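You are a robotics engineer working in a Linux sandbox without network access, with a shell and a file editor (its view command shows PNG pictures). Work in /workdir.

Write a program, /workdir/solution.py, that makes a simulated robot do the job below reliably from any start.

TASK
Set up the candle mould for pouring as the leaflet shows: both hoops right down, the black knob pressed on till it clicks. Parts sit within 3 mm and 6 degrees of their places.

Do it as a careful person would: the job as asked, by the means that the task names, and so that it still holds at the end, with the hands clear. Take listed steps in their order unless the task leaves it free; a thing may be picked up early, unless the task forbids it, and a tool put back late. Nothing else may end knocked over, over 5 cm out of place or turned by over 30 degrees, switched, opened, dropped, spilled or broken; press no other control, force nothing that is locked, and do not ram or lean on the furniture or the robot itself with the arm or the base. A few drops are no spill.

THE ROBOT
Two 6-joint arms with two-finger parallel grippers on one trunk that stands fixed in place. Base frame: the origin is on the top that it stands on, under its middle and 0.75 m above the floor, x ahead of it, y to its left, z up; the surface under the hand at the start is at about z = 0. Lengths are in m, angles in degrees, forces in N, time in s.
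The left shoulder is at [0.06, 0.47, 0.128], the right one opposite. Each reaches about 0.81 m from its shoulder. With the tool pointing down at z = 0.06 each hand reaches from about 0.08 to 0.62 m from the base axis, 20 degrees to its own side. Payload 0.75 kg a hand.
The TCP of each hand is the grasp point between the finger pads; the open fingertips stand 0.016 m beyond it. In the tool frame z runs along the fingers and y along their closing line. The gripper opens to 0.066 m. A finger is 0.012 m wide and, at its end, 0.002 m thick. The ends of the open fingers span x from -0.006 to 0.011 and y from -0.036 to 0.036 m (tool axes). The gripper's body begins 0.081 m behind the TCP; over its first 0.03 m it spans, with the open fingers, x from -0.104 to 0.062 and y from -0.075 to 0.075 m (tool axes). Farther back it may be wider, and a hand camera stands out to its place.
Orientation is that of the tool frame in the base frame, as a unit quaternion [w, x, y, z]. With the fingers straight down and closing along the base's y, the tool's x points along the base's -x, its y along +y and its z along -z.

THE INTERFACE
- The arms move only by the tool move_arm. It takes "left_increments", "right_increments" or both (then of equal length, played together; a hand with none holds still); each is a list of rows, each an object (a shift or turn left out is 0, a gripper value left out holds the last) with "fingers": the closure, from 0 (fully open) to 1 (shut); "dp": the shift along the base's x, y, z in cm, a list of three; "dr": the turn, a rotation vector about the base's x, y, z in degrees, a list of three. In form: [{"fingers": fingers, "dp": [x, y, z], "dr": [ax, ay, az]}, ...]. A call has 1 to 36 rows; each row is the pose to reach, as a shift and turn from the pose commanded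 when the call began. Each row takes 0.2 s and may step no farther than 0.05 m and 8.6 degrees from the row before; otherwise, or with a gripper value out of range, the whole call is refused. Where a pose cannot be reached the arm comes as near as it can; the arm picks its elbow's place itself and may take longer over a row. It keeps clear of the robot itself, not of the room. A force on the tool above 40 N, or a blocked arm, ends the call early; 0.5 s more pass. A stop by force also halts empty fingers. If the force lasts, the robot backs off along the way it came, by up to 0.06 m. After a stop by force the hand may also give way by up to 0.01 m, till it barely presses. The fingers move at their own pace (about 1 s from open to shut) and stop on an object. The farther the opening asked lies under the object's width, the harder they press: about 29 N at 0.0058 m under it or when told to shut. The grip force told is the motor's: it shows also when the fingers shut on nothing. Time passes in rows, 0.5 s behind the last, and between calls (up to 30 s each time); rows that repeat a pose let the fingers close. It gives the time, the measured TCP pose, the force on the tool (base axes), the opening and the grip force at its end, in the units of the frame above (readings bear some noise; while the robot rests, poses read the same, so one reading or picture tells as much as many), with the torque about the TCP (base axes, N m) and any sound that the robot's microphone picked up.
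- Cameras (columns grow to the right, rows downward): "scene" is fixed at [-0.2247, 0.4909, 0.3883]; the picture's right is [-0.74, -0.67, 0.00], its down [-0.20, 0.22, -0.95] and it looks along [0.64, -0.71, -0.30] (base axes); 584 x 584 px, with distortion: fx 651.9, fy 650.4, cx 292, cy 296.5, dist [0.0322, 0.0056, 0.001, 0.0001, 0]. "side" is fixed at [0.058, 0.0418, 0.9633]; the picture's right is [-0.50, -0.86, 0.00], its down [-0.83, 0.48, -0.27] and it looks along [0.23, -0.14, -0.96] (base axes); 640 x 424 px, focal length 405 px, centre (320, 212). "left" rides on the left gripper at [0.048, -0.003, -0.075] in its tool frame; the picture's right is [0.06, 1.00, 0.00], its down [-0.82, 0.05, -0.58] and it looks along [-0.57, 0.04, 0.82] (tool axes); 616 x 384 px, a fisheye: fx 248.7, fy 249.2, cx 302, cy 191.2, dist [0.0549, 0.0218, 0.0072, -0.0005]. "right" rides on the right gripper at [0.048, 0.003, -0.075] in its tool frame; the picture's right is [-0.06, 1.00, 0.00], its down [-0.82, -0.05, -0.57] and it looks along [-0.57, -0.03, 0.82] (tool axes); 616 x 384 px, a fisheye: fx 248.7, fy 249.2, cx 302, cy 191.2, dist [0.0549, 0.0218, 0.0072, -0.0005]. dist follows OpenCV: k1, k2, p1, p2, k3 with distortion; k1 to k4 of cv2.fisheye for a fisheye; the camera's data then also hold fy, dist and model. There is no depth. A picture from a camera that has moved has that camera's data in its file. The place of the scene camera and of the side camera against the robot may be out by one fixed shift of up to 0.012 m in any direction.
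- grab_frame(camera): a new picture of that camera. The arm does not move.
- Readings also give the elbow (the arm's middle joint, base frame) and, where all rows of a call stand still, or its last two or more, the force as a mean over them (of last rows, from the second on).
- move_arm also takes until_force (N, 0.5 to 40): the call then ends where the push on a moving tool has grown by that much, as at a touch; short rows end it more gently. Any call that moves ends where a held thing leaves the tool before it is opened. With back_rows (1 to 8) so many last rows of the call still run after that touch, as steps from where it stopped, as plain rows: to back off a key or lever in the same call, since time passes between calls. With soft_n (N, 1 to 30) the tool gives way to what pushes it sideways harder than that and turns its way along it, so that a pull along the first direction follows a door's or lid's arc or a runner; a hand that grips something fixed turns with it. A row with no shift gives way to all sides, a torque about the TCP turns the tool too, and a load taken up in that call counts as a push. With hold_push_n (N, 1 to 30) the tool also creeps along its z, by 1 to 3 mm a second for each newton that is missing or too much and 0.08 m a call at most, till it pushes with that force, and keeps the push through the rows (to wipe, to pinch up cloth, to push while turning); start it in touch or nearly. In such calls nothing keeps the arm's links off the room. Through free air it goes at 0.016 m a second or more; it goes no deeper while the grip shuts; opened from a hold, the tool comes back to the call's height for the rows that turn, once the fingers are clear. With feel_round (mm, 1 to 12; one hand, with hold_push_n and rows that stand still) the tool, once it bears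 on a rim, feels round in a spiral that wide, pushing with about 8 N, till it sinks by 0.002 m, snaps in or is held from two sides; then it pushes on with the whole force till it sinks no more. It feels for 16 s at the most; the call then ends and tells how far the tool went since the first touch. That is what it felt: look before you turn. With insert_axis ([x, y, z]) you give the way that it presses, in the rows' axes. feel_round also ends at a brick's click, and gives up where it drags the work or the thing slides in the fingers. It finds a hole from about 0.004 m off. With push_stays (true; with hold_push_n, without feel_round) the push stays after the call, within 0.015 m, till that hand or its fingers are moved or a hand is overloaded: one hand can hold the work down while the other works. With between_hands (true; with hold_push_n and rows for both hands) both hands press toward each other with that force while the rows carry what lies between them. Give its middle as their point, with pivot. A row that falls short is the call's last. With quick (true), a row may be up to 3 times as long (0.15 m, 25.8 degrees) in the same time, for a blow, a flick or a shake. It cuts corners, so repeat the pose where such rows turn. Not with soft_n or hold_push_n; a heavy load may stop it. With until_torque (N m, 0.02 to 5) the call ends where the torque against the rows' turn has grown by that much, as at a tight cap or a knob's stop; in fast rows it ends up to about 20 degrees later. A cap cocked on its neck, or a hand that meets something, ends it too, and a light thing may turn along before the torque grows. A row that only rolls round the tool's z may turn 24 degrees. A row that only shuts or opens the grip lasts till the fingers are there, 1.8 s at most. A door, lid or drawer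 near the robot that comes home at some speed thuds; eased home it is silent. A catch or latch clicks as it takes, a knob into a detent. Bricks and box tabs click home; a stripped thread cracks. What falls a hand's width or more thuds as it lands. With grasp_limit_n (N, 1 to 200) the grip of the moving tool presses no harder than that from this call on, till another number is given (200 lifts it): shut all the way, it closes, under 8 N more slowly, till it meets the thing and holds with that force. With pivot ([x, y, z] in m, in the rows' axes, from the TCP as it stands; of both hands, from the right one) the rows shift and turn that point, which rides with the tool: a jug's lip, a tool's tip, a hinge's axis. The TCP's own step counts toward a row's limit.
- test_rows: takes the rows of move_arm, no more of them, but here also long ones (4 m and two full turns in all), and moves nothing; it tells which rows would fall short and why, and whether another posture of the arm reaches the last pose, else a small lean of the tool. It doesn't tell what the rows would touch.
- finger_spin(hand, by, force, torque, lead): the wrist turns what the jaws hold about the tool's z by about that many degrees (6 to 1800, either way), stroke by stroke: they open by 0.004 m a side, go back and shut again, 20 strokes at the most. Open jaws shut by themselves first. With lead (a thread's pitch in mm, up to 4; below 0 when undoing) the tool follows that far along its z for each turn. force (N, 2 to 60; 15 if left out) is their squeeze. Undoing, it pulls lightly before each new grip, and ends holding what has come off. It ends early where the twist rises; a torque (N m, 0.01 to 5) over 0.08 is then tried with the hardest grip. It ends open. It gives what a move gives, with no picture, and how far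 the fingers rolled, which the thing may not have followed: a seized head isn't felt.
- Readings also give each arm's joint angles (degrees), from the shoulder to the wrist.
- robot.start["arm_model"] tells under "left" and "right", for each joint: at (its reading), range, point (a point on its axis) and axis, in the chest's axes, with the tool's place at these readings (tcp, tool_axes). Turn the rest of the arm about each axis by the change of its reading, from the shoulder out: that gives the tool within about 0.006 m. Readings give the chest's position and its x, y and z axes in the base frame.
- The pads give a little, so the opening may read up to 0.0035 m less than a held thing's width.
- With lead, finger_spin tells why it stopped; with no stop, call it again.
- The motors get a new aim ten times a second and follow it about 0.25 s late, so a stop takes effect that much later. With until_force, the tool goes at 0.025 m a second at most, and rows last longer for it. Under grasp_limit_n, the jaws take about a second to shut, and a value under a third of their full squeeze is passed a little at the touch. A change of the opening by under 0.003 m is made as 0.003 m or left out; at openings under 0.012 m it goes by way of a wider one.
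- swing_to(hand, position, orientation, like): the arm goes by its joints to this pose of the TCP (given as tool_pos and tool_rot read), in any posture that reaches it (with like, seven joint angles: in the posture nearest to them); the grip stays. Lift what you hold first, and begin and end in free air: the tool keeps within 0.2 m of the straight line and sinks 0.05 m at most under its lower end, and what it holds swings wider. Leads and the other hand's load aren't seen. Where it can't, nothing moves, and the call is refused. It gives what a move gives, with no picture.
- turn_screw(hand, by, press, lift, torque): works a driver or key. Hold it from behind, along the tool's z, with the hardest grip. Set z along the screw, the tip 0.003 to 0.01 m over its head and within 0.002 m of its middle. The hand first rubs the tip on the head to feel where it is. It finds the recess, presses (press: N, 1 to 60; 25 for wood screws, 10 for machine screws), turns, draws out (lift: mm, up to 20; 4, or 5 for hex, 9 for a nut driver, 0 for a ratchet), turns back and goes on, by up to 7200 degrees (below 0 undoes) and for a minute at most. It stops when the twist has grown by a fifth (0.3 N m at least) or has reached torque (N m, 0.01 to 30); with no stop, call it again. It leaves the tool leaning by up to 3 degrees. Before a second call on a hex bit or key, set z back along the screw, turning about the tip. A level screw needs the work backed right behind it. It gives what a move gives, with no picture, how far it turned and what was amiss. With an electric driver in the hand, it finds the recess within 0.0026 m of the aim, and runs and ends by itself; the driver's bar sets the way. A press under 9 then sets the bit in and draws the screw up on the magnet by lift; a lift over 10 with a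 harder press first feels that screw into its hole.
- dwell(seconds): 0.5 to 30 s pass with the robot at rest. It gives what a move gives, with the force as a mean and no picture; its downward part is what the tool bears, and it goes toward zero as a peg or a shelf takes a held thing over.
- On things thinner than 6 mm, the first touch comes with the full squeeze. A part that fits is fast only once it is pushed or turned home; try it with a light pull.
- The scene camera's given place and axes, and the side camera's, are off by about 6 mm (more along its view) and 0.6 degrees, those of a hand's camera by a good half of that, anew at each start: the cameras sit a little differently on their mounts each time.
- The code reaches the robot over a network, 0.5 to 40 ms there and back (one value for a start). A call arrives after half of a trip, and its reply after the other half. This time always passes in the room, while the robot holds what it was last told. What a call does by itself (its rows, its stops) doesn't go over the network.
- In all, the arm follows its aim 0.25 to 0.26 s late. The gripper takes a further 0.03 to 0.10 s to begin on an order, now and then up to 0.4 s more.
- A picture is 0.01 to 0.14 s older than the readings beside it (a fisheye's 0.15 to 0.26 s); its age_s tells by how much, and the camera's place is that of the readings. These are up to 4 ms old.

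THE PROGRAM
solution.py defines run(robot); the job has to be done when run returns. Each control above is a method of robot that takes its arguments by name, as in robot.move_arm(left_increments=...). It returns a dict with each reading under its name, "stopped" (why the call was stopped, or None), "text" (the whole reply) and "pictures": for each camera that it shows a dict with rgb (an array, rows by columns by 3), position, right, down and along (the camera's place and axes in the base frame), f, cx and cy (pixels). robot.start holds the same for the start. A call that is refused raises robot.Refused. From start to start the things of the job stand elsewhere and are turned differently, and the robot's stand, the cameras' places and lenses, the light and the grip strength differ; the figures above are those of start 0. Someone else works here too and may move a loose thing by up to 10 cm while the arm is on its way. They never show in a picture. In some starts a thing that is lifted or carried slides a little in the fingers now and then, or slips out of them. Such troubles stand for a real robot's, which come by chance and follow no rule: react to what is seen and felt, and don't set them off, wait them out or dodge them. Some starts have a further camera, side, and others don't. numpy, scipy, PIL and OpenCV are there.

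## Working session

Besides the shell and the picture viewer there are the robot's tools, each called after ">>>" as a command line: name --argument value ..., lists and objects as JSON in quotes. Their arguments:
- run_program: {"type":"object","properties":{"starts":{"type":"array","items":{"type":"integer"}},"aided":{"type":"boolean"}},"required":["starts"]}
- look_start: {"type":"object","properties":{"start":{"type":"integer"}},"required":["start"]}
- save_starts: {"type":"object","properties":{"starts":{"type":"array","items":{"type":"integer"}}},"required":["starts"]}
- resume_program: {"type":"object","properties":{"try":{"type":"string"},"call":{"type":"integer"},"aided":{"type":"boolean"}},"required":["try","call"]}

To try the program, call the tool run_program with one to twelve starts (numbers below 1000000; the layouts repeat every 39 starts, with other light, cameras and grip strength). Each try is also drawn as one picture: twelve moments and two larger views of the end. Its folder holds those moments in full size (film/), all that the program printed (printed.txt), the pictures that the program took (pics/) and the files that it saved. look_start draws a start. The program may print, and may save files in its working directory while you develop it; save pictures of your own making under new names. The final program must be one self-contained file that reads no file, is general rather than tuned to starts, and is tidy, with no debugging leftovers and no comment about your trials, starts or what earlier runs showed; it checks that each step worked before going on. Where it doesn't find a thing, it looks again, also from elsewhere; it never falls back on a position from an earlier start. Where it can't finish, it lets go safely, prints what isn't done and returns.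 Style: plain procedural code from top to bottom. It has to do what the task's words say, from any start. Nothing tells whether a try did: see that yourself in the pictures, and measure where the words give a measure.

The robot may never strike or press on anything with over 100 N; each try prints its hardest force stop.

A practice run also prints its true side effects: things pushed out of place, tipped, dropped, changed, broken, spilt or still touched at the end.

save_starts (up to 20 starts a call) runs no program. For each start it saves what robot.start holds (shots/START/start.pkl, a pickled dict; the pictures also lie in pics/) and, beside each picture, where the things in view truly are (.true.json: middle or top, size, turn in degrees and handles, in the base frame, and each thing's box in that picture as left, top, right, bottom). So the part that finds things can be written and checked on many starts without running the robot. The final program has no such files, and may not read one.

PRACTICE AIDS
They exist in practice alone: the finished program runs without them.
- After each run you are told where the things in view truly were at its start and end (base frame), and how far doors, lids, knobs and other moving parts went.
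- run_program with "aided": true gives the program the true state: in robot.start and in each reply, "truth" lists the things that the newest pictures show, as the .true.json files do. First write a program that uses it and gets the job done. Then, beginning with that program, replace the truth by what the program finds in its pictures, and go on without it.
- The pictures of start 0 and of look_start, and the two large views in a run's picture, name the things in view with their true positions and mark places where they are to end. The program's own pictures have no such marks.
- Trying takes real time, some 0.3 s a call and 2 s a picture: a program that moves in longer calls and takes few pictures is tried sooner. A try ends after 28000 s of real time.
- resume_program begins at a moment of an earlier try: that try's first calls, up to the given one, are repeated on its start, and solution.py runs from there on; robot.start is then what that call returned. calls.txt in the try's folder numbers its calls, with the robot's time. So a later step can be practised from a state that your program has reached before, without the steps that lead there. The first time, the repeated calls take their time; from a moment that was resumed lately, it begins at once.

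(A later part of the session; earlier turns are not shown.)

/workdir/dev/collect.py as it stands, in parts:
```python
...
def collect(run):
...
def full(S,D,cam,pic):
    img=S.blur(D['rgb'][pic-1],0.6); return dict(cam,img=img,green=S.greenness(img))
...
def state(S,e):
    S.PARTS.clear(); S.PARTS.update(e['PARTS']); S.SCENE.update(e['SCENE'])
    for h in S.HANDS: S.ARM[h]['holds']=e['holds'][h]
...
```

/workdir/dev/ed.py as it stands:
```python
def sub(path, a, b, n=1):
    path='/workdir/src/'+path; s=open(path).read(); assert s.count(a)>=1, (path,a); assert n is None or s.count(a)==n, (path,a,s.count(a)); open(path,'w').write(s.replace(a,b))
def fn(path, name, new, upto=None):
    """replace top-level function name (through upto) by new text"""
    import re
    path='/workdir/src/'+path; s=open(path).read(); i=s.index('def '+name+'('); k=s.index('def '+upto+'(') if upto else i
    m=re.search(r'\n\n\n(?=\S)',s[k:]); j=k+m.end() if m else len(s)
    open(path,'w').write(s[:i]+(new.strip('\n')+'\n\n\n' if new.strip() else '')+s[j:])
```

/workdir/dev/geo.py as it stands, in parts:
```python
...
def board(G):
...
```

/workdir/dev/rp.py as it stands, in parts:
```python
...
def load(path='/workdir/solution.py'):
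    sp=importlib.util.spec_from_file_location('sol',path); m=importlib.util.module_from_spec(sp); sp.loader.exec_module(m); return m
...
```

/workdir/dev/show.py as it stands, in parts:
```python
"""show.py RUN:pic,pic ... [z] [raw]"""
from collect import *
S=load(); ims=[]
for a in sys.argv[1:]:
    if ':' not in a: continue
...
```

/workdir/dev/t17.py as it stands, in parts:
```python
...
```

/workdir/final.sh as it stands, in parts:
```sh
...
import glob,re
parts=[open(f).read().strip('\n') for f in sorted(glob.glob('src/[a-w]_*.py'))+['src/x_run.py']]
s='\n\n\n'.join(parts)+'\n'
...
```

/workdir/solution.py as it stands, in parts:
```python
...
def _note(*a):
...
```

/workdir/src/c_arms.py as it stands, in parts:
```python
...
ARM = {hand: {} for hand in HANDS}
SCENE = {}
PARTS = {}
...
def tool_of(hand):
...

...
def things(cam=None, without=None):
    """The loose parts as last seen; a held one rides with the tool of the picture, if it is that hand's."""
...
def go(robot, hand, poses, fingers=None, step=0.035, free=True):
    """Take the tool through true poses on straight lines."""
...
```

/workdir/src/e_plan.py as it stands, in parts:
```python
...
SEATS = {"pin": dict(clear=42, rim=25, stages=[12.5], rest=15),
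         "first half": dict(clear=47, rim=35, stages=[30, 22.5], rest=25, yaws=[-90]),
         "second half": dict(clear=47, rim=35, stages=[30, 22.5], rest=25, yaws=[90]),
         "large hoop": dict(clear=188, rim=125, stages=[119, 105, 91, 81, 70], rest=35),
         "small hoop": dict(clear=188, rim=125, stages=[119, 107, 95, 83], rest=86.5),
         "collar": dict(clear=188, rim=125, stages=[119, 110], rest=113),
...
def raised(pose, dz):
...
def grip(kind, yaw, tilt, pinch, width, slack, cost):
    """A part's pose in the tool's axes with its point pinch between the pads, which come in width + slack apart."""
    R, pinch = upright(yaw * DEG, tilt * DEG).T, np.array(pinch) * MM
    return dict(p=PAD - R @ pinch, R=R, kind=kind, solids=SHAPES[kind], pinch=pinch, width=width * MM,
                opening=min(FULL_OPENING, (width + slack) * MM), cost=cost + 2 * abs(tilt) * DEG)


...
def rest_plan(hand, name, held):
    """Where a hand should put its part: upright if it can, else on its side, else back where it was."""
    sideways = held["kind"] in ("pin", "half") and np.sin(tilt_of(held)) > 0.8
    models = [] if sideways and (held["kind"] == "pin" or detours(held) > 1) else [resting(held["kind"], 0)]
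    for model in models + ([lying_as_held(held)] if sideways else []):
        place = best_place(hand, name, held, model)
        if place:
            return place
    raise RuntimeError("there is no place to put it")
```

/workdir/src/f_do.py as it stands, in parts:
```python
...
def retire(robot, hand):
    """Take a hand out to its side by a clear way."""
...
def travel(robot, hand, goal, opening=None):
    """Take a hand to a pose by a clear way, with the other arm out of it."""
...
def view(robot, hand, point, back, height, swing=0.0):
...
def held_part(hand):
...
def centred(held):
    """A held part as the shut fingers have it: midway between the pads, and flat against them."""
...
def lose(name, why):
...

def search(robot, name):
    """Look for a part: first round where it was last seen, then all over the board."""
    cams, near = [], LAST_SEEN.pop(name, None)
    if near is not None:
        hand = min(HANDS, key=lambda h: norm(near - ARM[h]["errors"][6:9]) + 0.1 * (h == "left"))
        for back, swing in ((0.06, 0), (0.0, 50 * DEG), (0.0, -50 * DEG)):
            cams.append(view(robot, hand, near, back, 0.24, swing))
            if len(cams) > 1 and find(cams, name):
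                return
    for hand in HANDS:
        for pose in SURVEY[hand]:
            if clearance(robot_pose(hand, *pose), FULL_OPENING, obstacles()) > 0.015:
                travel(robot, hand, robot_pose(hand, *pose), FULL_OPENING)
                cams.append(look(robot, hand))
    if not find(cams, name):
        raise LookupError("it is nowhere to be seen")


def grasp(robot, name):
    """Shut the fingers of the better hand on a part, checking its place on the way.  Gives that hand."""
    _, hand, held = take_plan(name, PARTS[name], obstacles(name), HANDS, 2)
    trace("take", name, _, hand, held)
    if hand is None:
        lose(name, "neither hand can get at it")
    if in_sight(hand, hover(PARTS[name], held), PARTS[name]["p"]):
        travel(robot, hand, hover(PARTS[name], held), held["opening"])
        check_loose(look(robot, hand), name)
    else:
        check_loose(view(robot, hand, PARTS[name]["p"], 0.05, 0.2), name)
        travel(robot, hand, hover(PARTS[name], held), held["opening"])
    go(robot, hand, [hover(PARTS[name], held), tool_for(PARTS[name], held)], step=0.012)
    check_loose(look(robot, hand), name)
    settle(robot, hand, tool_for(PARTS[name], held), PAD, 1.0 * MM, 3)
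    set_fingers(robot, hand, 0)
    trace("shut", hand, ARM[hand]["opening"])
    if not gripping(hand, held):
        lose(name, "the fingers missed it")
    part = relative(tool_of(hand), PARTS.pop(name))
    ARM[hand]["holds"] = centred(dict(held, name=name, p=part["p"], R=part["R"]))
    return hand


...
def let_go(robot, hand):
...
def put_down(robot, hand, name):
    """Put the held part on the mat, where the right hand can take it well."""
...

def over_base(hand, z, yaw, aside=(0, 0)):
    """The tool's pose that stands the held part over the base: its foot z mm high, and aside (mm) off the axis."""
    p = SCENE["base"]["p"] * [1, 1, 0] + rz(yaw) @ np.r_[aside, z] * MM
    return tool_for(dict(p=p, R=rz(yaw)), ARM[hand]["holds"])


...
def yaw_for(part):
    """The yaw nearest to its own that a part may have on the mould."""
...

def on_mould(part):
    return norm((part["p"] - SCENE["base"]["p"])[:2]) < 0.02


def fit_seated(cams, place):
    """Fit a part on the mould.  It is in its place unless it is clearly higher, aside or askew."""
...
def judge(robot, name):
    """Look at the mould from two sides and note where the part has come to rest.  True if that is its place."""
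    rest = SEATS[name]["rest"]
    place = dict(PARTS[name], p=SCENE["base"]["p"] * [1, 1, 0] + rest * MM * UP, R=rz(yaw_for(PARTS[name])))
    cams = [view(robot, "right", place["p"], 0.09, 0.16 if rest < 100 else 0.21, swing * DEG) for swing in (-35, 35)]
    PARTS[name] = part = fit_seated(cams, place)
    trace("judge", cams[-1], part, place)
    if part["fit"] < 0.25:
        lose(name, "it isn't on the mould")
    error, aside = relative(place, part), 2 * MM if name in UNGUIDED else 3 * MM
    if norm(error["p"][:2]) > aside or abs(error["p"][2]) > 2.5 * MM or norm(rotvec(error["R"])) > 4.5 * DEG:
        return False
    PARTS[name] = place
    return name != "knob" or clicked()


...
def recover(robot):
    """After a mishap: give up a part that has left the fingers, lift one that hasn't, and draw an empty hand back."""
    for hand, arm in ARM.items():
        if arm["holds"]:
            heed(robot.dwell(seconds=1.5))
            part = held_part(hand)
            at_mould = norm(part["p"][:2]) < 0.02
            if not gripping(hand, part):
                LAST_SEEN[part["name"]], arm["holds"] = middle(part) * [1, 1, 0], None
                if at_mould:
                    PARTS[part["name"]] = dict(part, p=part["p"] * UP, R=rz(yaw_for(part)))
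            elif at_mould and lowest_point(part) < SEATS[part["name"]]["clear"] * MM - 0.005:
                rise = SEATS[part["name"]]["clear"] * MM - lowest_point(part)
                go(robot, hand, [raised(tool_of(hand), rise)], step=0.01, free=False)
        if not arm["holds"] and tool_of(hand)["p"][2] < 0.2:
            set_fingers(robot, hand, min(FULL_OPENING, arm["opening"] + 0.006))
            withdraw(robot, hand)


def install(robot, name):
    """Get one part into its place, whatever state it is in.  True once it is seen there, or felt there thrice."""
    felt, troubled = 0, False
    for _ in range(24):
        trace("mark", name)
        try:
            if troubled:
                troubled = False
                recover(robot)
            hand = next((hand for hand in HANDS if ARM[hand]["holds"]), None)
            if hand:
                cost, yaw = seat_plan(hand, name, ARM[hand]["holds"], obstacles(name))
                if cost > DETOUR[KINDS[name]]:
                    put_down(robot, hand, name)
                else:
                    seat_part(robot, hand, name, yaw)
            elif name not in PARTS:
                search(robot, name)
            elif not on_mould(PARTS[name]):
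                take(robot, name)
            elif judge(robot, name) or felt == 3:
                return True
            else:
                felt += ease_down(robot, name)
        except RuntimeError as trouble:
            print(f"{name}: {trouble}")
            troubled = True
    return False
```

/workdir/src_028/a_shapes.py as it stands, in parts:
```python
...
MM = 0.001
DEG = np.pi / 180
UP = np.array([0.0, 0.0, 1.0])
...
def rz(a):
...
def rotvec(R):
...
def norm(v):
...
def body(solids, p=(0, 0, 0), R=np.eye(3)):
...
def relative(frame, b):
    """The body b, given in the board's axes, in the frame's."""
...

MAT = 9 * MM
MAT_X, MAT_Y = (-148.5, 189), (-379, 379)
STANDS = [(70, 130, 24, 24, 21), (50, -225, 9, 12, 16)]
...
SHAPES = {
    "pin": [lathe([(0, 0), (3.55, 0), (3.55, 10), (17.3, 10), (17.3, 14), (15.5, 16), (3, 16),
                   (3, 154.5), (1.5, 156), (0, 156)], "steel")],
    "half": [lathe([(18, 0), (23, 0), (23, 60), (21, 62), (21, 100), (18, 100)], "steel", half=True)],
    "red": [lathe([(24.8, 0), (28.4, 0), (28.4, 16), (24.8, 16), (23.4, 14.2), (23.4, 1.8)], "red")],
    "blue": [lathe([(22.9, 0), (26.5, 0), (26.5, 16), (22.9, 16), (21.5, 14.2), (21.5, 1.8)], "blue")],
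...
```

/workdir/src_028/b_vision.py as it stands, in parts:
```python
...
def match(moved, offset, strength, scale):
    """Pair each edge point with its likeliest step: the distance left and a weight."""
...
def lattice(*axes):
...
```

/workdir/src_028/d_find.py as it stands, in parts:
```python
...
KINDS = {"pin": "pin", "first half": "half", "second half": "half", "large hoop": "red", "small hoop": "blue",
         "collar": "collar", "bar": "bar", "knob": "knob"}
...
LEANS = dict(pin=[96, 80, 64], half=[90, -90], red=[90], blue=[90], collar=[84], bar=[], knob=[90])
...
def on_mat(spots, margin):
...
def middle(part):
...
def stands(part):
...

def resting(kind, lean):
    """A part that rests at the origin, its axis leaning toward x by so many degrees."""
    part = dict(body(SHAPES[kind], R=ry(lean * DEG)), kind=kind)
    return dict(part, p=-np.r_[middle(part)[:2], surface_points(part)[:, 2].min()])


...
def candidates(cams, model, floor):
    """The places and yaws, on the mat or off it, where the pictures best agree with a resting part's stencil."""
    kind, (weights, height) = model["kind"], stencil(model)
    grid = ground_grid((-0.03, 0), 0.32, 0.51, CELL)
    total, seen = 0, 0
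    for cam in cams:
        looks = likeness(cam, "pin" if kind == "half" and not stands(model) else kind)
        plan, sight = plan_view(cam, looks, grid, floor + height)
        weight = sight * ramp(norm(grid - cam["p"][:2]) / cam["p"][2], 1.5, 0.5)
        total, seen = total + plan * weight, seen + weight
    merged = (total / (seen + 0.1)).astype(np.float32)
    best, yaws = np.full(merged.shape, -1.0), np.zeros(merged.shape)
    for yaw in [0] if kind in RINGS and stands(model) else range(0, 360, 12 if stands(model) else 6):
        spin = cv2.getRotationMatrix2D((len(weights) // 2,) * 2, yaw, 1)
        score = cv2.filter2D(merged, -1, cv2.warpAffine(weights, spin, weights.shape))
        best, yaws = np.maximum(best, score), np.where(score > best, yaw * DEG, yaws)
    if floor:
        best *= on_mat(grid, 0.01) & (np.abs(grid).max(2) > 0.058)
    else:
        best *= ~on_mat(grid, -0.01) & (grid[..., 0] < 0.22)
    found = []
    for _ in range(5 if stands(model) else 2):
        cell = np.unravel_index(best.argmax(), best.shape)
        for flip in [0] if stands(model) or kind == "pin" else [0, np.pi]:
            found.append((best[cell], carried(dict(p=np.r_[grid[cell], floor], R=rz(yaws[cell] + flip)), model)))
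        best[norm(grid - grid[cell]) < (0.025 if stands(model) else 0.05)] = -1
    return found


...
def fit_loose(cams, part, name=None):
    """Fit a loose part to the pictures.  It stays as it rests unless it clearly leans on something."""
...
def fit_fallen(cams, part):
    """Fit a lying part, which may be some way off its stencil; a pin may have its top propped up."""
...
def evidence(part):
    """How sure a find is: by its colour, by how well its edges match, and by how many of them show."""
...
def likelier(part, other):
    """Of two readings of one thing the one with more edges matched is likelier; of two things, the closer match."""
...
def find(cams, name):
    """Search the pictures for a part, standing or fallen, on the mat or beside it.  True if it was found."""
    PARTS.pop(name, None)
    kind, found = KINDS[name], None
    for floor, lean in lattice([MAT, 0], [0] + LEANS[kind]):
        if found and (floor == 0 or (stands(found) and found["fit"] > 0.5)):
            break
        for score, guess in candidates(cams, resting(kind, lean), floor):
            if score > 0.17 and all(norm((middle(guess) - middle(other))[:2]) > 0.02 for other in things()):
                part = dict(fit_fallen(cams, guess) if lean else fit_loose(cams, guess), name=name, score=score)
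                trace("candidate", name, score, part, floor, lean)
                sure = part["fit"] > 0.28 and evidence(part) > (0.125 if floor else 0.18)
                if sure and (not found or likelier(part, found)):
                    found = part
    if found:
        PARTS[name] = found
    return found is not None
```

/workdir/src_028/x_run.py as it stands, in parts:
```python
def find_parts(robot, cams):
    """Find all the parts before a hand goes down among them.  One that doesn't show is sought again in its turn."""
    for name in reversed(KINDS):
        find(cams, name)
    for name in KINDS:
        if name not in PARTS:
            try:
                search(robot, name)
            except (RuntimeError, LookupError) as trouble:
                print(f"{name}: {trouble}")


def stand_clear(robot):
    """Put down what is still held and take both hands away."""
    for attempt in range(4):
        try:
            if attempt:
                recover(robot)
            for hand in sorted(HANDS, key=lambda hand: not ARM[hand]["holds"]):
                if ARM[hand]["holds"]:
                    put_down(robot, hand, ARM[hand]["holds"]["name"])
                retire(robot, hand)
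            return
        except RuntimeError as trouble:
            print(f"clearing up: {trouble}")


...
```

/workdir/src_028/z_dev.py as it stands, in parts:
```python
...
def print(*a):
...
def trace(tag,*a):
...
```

```bash
cd /workdir; python3 - <<'E'
import sys; sys.path.insert(0,'dev')
from ed import sub, fn
sub('e_plan.py','cost=cost + 2 * abs(tilt) * DEG)','cost=cost + max(2 * tilt, -3.5 * tilt) * DEG)')
sub('e_plan.py','''"""Where a hand should put its part: upright if it can, else on its side, else back where it was."""''','''"""Where a hand should put its part: upright if it can, but a pin that is held from the side is laid down."""''')
sub('e_plan.py','raise RuntimeError("there is no place to put it")','raise LookupError("there is no place to put it")')
sub('f_do.py','centred(dict(held, name=name, p=part["p"], R=part["R"]))','centred(dict(held, name=name, p=part["p"], R=part["R"], taken_at=tool_of(hand)))')
sub('f_do.py','''def over_base(hand''','''def put_back(robot, hand):
    """Put the held part back where it was taken from."""
    goal = ARM[hand]["holds"]["taken_at"]
    travel(robot, hand, raised(goal, 0.02))
    go(robot, hand, [goal], step=0.004, free=False)
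    let_go(robot, hand)


def over_base(hand''')
sub('x_run.py','put_down(robot, hand, ARM[hand]["holds"]["name"])','put_back(robot, hand)')
sub('x_run.py','Put down what is still held','Put back what is still held')
sub('a_shapes.py','MAT = 9 * MM\n','MAT, BASE_TOP = 9 * MM, 25 * MM\n')
sub('d_find.py','''    if floor:
        best *= on_mat(grid, 0.01) & (np.abs(grid).max(2) > 0.058)
    else:
        best *= ~on_mat(grid, -0.01) & (grid[..., 0] < 0.22)
''','''    best *= {MAT: on_mat(grid, 0.01) & (np.abs(grid).max(2) > 0.058),
             BASE_TOP: np.abs(grid).max(2) < 0.07,
             0: ~on_mat(grid, -0.01) & (grid[..., 0] < 0.22)}[floor]
''')
sub('d_find.py','The places and yaws, on the mat or off it, where','The places and yaws on a floor where')
sub('d_find.py','standing or fallen, on the mat or beside it.  True if it was found.','standing or fallen, on the mat, the base or the table.  True if found.')
sub('d_find.py','lattice([MAT, 0], [0] + LEANS[kind])','lattice([MAT, BASE_TOP, 0], [0] + LEANS[kind])')
sub('d_find.py','if found and (floor == 0 or','if found and (floor != MAT or')
sub('d_find.py','(0.125 if floor else 0.18)','(0.125 if floor == MAT else 0.18)')
E
./build.sh; cd dev; ls ../runs/026_start160/ | head -3; grep -n "DROP\|nowhere\|== pin" ../runs/026_start160/notes.txt | head; python3 t17.py 027_start157:first_half:19,20 027_start157:first_half:19,20,21 027_start164:first_half:29,30
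```

```text
calls.txt
film
film.png
1:== pin (call 25, pic 11)
7:  DROP pin [ 0.062 -0.151  0.039]
9:== pin (call 34, pic 13)
12:== pin (call 37, pic 14)
20:== pin (call 63, pic 16)
23:== pin (call 67, pic 18)
24:!! pin: it is nowhere to be seen
027_start157:first_half:19,20
   floor 25 lean 0 score 0.71 fit 0.61/220 [-38. -31.  75.] [0. 0. 1.]
  -> True 4.2s
027_start157:first_half:19,20,21
   floor 25 lean 0 score 0.68 fit 0.58/323 [-38. -31.  75.] [0. 0. 1.]
  -> True 4.7s
027_start164:first_half:29,30
   floor 9 lean 0 score 0.57 fit 0.25/39 [85. 43. 59.] [-0.  0.  1.]
   floor 9 lean 90 score 0.42 fit 0.66/281 [-79.  22.  40.] [ 0.74 -0.65  0.17]
   floor 9 lean 90 score 0.42 fit 0.32/102 [-76.  19.  32.] [-0.75  0.66  0.  ]
   floor 9 lean -90 score 0.64 fit 0.44/112 [-74.  22.  14.] [ 0.76 -0.64  0.11]
   floor 9 lean -90 score 0.64 fit 0.32/73 [-75.  23.  13.] [-0.75  0.66 -0.03]
  -> True 3.1s
```

```bash
cd /workdir/dev; python3 t17.py 026_start160:pin:19,20 026_start160:pin:19,20,21; cp ../pics/m.png ../pics/m1.png; python3 show.py 026_start160:19,20,21 raw
```

```text
026_start160:pin:19,20
   floor 9 lean 96 score 0.36 fit 0.27/89 [-66.  15.  34.] [ 0.99 -0.13  0.09]
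   floor 9 lean 64 score 0.51 fit 0.30/37 [ 108. -214.   53.] [-0.73 -0.55  0.42]
   floor 25 lean 96 score 0.58 fit 0.52/163 [-20.   9.  38.] [-0.99  0.13 -0.07]
  -> True 5.3s
026_start160:pin:19,20,21
   floor 9 lean 96 score 0.40 fit 0.33/49 [ 195. -124.   25.] [-0.02 -1.    0.01]
   floor 9 lean 80 score 0.44 fit 0.34/49 [ 193. -123.   27.] [-0.02 -1.    0.01]
   floor 9 lean 80 score 0.43 fit 0.30/61 [198. -64.  28.] [-0.02 -1.    0.02]
   floor 9 lean 64 score 0.51 fit 0.30/51 [ 106. -213.   54.] [-0.75 -0.5   0.44]
   floor 25 lean 96 score 0.58 fit 0.46/221 [-20.   9.  39.] [-0.99  0.12 -0.05]
  -> True 5.7s
```

View /workdir/pics/m.png

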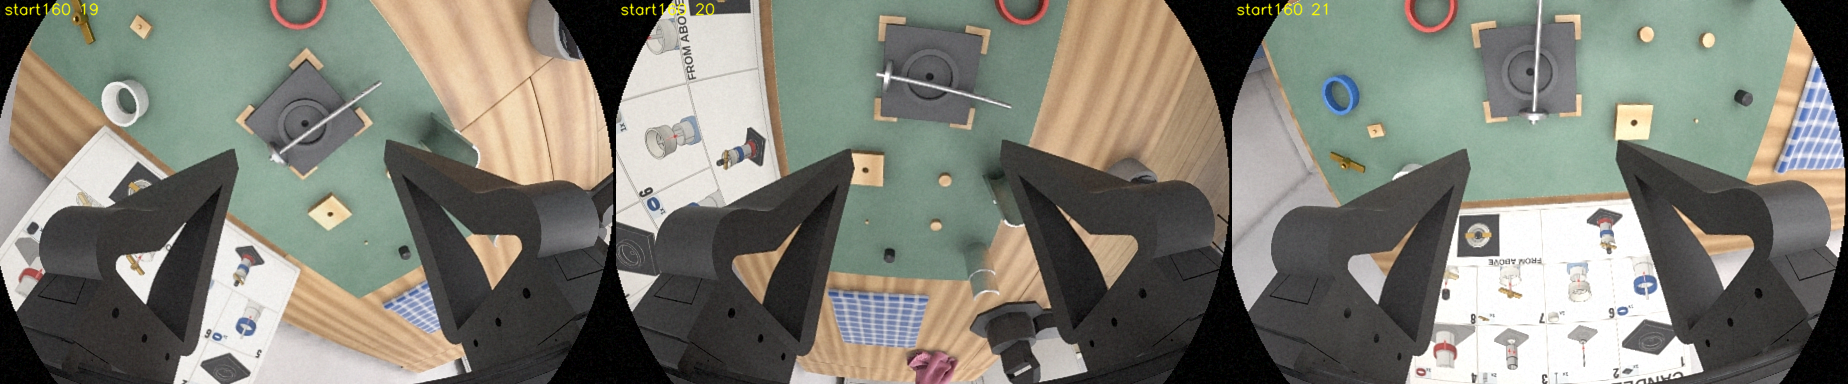

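```bash
cd /workdir/dev; cat > t27.py <<'E'
"""false finds on the base top: first survey and later pairs of pictures"""
from collect import *
from multiprocessing import Pool
S=load(); S._HOOK[:]=[]
def best(cams,kind):
    out=[(0,0,0,0)]
    for lean in [0]+S.LEANS[kind]:
        for score,guess in S.candidates(cams,S.resting(kind,lean),S.BASE_TOP):
            if score>.17 and all(S.norm((S.middle(guess)-S.middle(o))[:2])>(0.006 if S.on_mould(o) and o['kind']==kind else 0 if S.on_mould(o) else .02) for o in S.things()):
                p=dict(S.fit_fallen(cams,guess) if lean else S.fit_loose(cams,guess),score=score)
                if p['fit']>.28: out.append((round(S.evidence(p),2),lean,round(p['fit'],2),(S.middle(p)*1e3).round()))
    return max(out,key=lambda o:o[0])
def one(run):
    D=collect(run); res=[]
    js=[e for e in D['events'] if e['tag']=='judge']
    for e,name in zip(js,list(S.KINDS)[1:]):
        state(S,e); S.PARTS[e['part']['name']]=e['part']; S.PARTS.pop(name,None)
        cams=[full(S,D,D['looks'][p]['cam'],p) for p in (e['pic']-1,e['pic'])]
        b=best(cams,S.KINDS[name])
        if b[0]>.08: res.append((name,b))
    return run,res
if __name__=='__main__':
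    with Pool(2) as p:
        for o in p.imap(one,sys.argv[1:]): print(*o,flush=True)
E
time python3 t27.py $(cd ../runs; ls -d 025_start* 022_start*)
```

```text
022_start105 []
022_start106 []
022_start107 []
022_start108 []
022_start81 []
022_start85 []
022_start87 []
022_start88 []
022_start89 []
022_start90 []
022_start91 []
022_start97 []
025_start128 []
025_start131 []
025_start139 []
025_start141 []
025_start142 []
025_start143 []
025_start149 []
025_start150 []
025_start152 []
Still running in the background as job /tmp/bash_jobs.1000/ed27727650ef (pid 8625).
```

```bash
cd /workdir; cat /tmp/bash_jobs.1000/ed27727650ef/stdout | tail -4; python3 - <<'E'
import glob,re,numpy as np,collections
M=collections.defaultdict(list); J=collections.defaultdict(list); H=collections.defaultdict(list)
for f in glob.glob('runs/0[12][0-9]_start*/notes.txt'):
    if int(f[5:8])<19: continue
    name=None; last=None
    for l in open(f):
        if l.startswith('== '): name=l[3:].split(' (')[0]
        m=re.match(r'  foot (\S+) \((\S+) (\S+) (\S+)\)',l)
        if m and m[1]!='put': last=(np.hypot(float(m[2]),float(m[3])),f)
        m=re.match(r'  judge pic\d+ (.*) (\d\.\d+)/(\d+)',l)
        if m:
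            J[name].append(float(m[2]))
            if last: M[name].append(last[0]); last=None
        m=re.match(r'  held pic\d+ (.*) (\d\.\d+)/(\d+)',l)
        if m: H[name].append(float(m[2]))
for n in M: print(n,len(M[n]),np.sort(M[n])[-3:].round(1),'judge',np.sort(J[n])[:4],np.median(J[n]),'held',np.sort(H[n])[:6],np.median(H[n]))
E
grep -B3 "left the tool; the" runs/0[12]*/notes.txt | grep "call.*stopped in row" | cut -c1-110 | tail -30
```

```text
025_start143 []
025_start149 []
025_start150 []
025_start152 []
pin 64 [4.1 4.3 8.9] judge [0.1  0.43 0.43 0.44] 0.535 held [0.13 0.24 0.3  0.32 0.35 0.38] 0.555
first half 60 [2.5 2.7 3. ] judge [0.42 0.5  0.52 0.53] 0.59 held [0.38 0.39 0.39 0.39 0.42 0.43] 0.54
second half 60 [2.5 2.8 3. ] judge [0.48 0.49 0.5  0.52] 0.635 held [0.43 0.44 0.46 0.47 0.47 0.48] 0.65
large hoop 55 [2.1 2.1 2.3] judge [0.49 0.56 0.56 0.59] 0.72 held [0.69 0.72 0.72 0.72 0.72 0.72] 0.79
small hoop 55 [1.9 2.  4. ] judge [0.46 0.46 0.53 0.53] 0.59 held [0.31 0.36 0.36 0.36 0.36 0.36] 0.4
collar 55 [2.2 2.5 2.6] judge [0.35 0.35 0.37 0.4 ] 0.49 held [0.4  0.41 0.44 0.46 0.47 0.48] 0.66
bar 56 [1.9 1.9 2.5] judge [0.49 0.56 0.57 0.58] 0.635 held [0.41 0.5  0.51 0.52 0.52 0.53] 0.59
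knob 56 [2.3 2.4 3.5] judge [0.14 0.44 0.46 0.47] 0.68 held [0.47 0.55 0.55 0.57 0.57 0.58] 0.66
runs/015_start5/notes.txt:  call 199 stopped in row 7 (right hand): the held thing left the tool; the commande
runs/017_start38/notes.txt:  call 58 ['stopped in row 5 (right hand): the held thing left the tool; the comman
runs/017_start45/notes.txt:  call 54 ['stopped in row 5 (right hand): the held thing left the tool; the comman
runs/018_start38/notes.txt:  call 59 ['stopped in row 24 (right hand): the held thing left the tool; the comma
runs/018_start38/notes.txt:  call 221 ['stopped in row 5 (right hand): the held thing left the tool; the comma
runs/019_start14/notes.txt:  call 80 ['stopped in row 9 (left hand): the held thing left the tool; the command
runs/019_start14/notes.txt:  call 201 ['stopped in row 5 (right hand): the held thing left the tool; the comma
runs/019_start38/notes.txt:  call 55 ['stopped in row 33 (right hand): the held thing left the tool; the comma
runs/019_start51/notes.txt:  call 184 ['stopped in row 5 (right hand): the held thing left the tool; the comma
runs/020_start64/notes.txt:  call 178 ['stopped in row 5 (right hand): the held thing left the tool; the comma
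runs/025_start143/notes.txt:  call 86 ['stopped in row 6 (right hand): the held thing left the tool; the comma
runs/027_start158/notes.txt:  call 72 ['stopped in row 5 (right hand): the held thing left the tool; the comma
runs/027_start166/notes.txt:  call 96 ['stopped in row 9 (right hand): the held thing left the tool; the comma
```

```bash
cd /workdir; kill -- -$(cat /tmp/bash_jobs.1000/ed27727650ef/pid) 2>/dev/null; python3 - <<'E'
import sys; sys.path.insert(0,'dev')
from ed import sub, fn
sub('f_do.py','''def on_mould(part):
    return norm((part["p"] - SCENE["base"]["p"])[:2]) < 0.02
''','''def in_place(name, yaw=0.0):
    p = SCENE["base"]["p"] * [1, 1, 0] + SEATS[name]["rest"] * MM * UP
    return dict(body(SHAPES[KINDS[name]], p, rz(yaw)), kind=KINDS[name], name=name)
''')
sub('d_find.py','''def resting(kind, lean):''','''def on_mould(part):
    return stands(part) and norm((part["p"] - SCENE["base"]["p"])[:2]) < 8 * MM


def resting(kind, lean):''')
sub('f_do.py','''    rest = SEATS[name]["rest"]
    place = dict(PARTS[name], p=SCENE["base"]["p"] * [1, 1, 0] + rest * MM * UP, R=rz(yaw_for(PARTS[name])))
    cams = [view(robot, "right", place["p"], 0.09, 0.16 if rest < 100 else 0.21, swing * DEG) for swing in (-35, 35)]
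''','''    place, height = in_place(name, yaw_for(PARTS[name])), 0.16 if SEATS[name]["rest"] < 100 else 0.21
    cams = [view(robot, "right", place["p"], 0.09, height, swing * DEG) for swing in (-35, 35)]
''')
sub('f_do.py','''                    PARTS[part["name"]] = dict(part, p=part["p"] * UP, R=rz(yaw_for(part)))
''','''                    PARTS[part["name"]] = dict(part, p=part["p"] * UP, R=rz(yaw_for(part)))
''')
sub('f_do.py','then all over the board."""','then all over the board.  True if it was found."""')
sub('f_do.py','''            if len(cams) > 1 and find(cams, name):
                return
''','''            if len(cams) > 1 and find(cams, name):
                return True
''')
sub('f_do.py','''    if not find(cams, name):
        raise LookupError("it is nowhere to be seen")
''','''    return find(cams, name)
''')
sub('f_do.py','''    felt, troubled = 0, False
''','''    felt, sought, troubled = 0, 0, False
''')
sub('f_do.py','''                search(robot, name)
            elif not on''','''                if not search(robot, name):
                    if sought == 2:
                        raise LookupError("it is nowhere to be seen")
                    print(f"{name}: it isn't on the board; it may have fallen onto the mould")
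                    PARTS[name], sought = in_place(name), sought + 1
            elif not on''')
sub('x_run.py','except (RuntimeError, LookupError) as trouble:','except RuntimeError as trouble:')
fn('d_find.py','find','''
def known(guess):
    """Whether a candidate is where another part is known to be."""
    return any(norm((middle(guess) - middle(other))[:2]) < (0.008 if on_mould(other) else 0.02) for other in things())


def find(cams, name):
    """Search the pictures for a part, standing or fallen, on the mat, the base or the table.  True if found."""
    PARTS.pop(name, None)
    kind, found = KINDS[name], None
    for floor, lean in lattice([MAT, BASE_TOP, 0], [0] + LEANS[kind]):
        if found and (floor == 0 or (stands(found) and found["fit"] > 0.5)):
            break
        for score, guess in candidates(cams, resting(kind, lean), floor):
            if score > 0.17 and not known(guess):
                part = dict(fit_fallen(cams, guess) if lean else fit_loose(cams, guess), name=name, score=score)
                trace("candidate", name, score, part, floor, lean)
                sure = part["fit"] > 0.28 and evidence(part) > (0.125 if floor else 0.18)
                if sure and (not found or likelier(part, found)):
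                    found = part
    if found:
        PARTS[name] = found
    return found is not None
''')
E
./build.sh; cd dev; cat > t28.py <<'E'
"""judge fit when the part is absent"""
from collect import *
from multiprocessing import Pool
S=load(); S._HOOK[:]=[]
def one(run):
    D=collect(run); res=[]
    js=[e for e in D['events'] if e['tag']=='judge']
    if len(js)!=8: return run,None
    for e,name in zip(js,list(S.KINDS)[1:]):
        state(S,e); S.PARTS[e['part']['name']]=e['part']; S.PARTS.pop(name,None)
        cams=[full(S,D,D['looks'][p]['cam'],p) for p in (e['pic']-1,e['pic'])]
        pl=S.in_place(name); pl=S.in_place(name,S.yaw_for(pl)); p=S.fit_seated(cams,pl); er=S.relative(pl,p)
        ok=S.norm(er['p'][:2])<.003 and abs(er['p'][2])<.0025 and S.norm(S.rotvec(er['R']))<4.5*S.DEG
        res.append('%.2f%s'%(p['fit'],'*' if ok else ' '))
    return run,' '.join(res)
if __name__=='__main__':
    with Pool(2) as p:
        for o in p.imap(one,sys.argv[1:]): print(*o,flush=True)
E
time python3 t28.py $(cd ../runs; ls -d 025_start* 022_start* | head -20)
```

```text
022_start105 0.14  0.24* 0.16  0.19  0.20* 0.16  0.20*
022_start106 0.13* 0.25* 0.23  0.17  0.19* 0.15  0.18*
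022_start107 0.14* 0.24* 0.17  0.19  0.18* 0.17  0.18*
022_start108 None
022_start81 0.13  0.17* 0.18  0.16  0.17* 0.17  0.17*
022_start85 0.10  0.26* 0.17  0.17  0.15* 0.17  0.13*
022_start87 0.10  0.28* 0.30  0.21  0.19* 0.20  0.16 
022_start88 0.11* 0.25* 0.20  0.16  0.20* 0.16  0.16*
022_start89 0.17  0.25* 0.19  0.18  0.20* 0.15  0.17*
022_start90 0.11* 0.25* 0.17  0.18  0.16* 0.15  0.18 
022_start91 0.12* 0.22* 0.18  0.18  0.16* 0.17  0.19 
022_start97 0.11  0.23* 0.18* 0.21  0.22* 0.18  0.22 
025_start128 0.15  0.16* 0.30  0.20  0.12* 0.17  0.15*
025_start131 0.15  0.29  0.19  0.17  0.15* 0.18  0.20 
025_start139 0.16  0.28* 0.33  0.18  0.20* 0.16  0.16*
025_start141 0.12* 0.25* 0.18  0.16  0.16* 0.17  0.14*
025_start142 0.12* 0.29* 0.21  0.21  0.19* 0.21  0.18 
025_start143 0.11* 0.27* 0.30  0.19  0.18* 0.15  0.16*
025_start149 0.11* 0.13* 0.17  0.16  0.19  0.15  0.16*
025_start150 0.12* 0.24* 0.15* 0.17  0.15* 0.15  0.15*
real	0m19.767s
user	0m32.292s
sys	0m2.666s
```

```bash
cd /workdir; python3 - <<'E'
import sys; sys.path.insert(0,'dev')
from ed import sub, fn
sub('f_do.py','''    PARTS[name] = part = fit_seated(cams, place)
''','''    least_fit = 0.36 if PARTS[name].get("guessed") else 0.25
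    PARTS[name] = part = fit_seated(cams, place)
''')
sub('f_do.py','if part["fit"] < 0.25:\n        lose(name, "it isn\'t on','if part["fit"] < least_fit:\n        lose(name, "it isn\'t on')
sub('f_do.py','R=rz(yaw_for(part)))\n','R=rz(yaw_for(part)), guessed=True)\n')
sub('f_do.py','PARTS[name], sought = in_place(name), sought + 1','PARTS[name], sought = dict(in_place(name), guessed=True), sought + 1')
E
cat > dev/hook_drop3.py <<'E'

# dev: drop parts once, somewhere on the way (to the mould or to a resting place)
_drive=drive; _travel=travel; _DROPPED=set(); _ARMED=[]
def travel(robot,hand,goal,opening=None):
    retire(robot,"left" if hand=="right" else "right")
    h=ARM[hand]['holds']
    if h and h['name'] in WHICH and h['name'] not in _DROPPED: _ARMED.append(h['name'])
    _travel(robot,hand,goal,opening)
def drive(robot,hand,path,fingers=None,free=True):
    if _ARMED and ARM[hand]['holds']:
        name=_ARMED.pop(); _DROPPED.add(name)
        rng=np.random.default_rng(int(ARM['left']['lens']['focal'][0]*1000)+len(name))
        k=max(1,int(len(path)*rng.uniform(*SHARE)))
        _drive(robot,hand,path[:k],fingers,free)
        _note('  DROP',name,held_part(hand)['p'].round(3),k,len(path))
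        _drive(robot,hand,(path[k:]+[path[-1]]*3)[:3],0.0,False)
        raise RuntimeError('dropped by the harness')
    return _drive(robot,hand,path,fingers,free)
_install=install
def install(robot,name):
    return name in UPTO and _install(robot,name)
E
./build.sh; cat dev/hook_drop3.py >> solution.py; echo 'WHICH=("first half","second half"); UPTO=("pin",)+WHICH; SHARE=(0.15,1.0)' >> solution.py; python3 -m py_compile solution.py && echo ok; cd dev; python3 plan39.py | cut -c1-150 | grep -c "ERR\|NONE"
```

```text
ok
0
```

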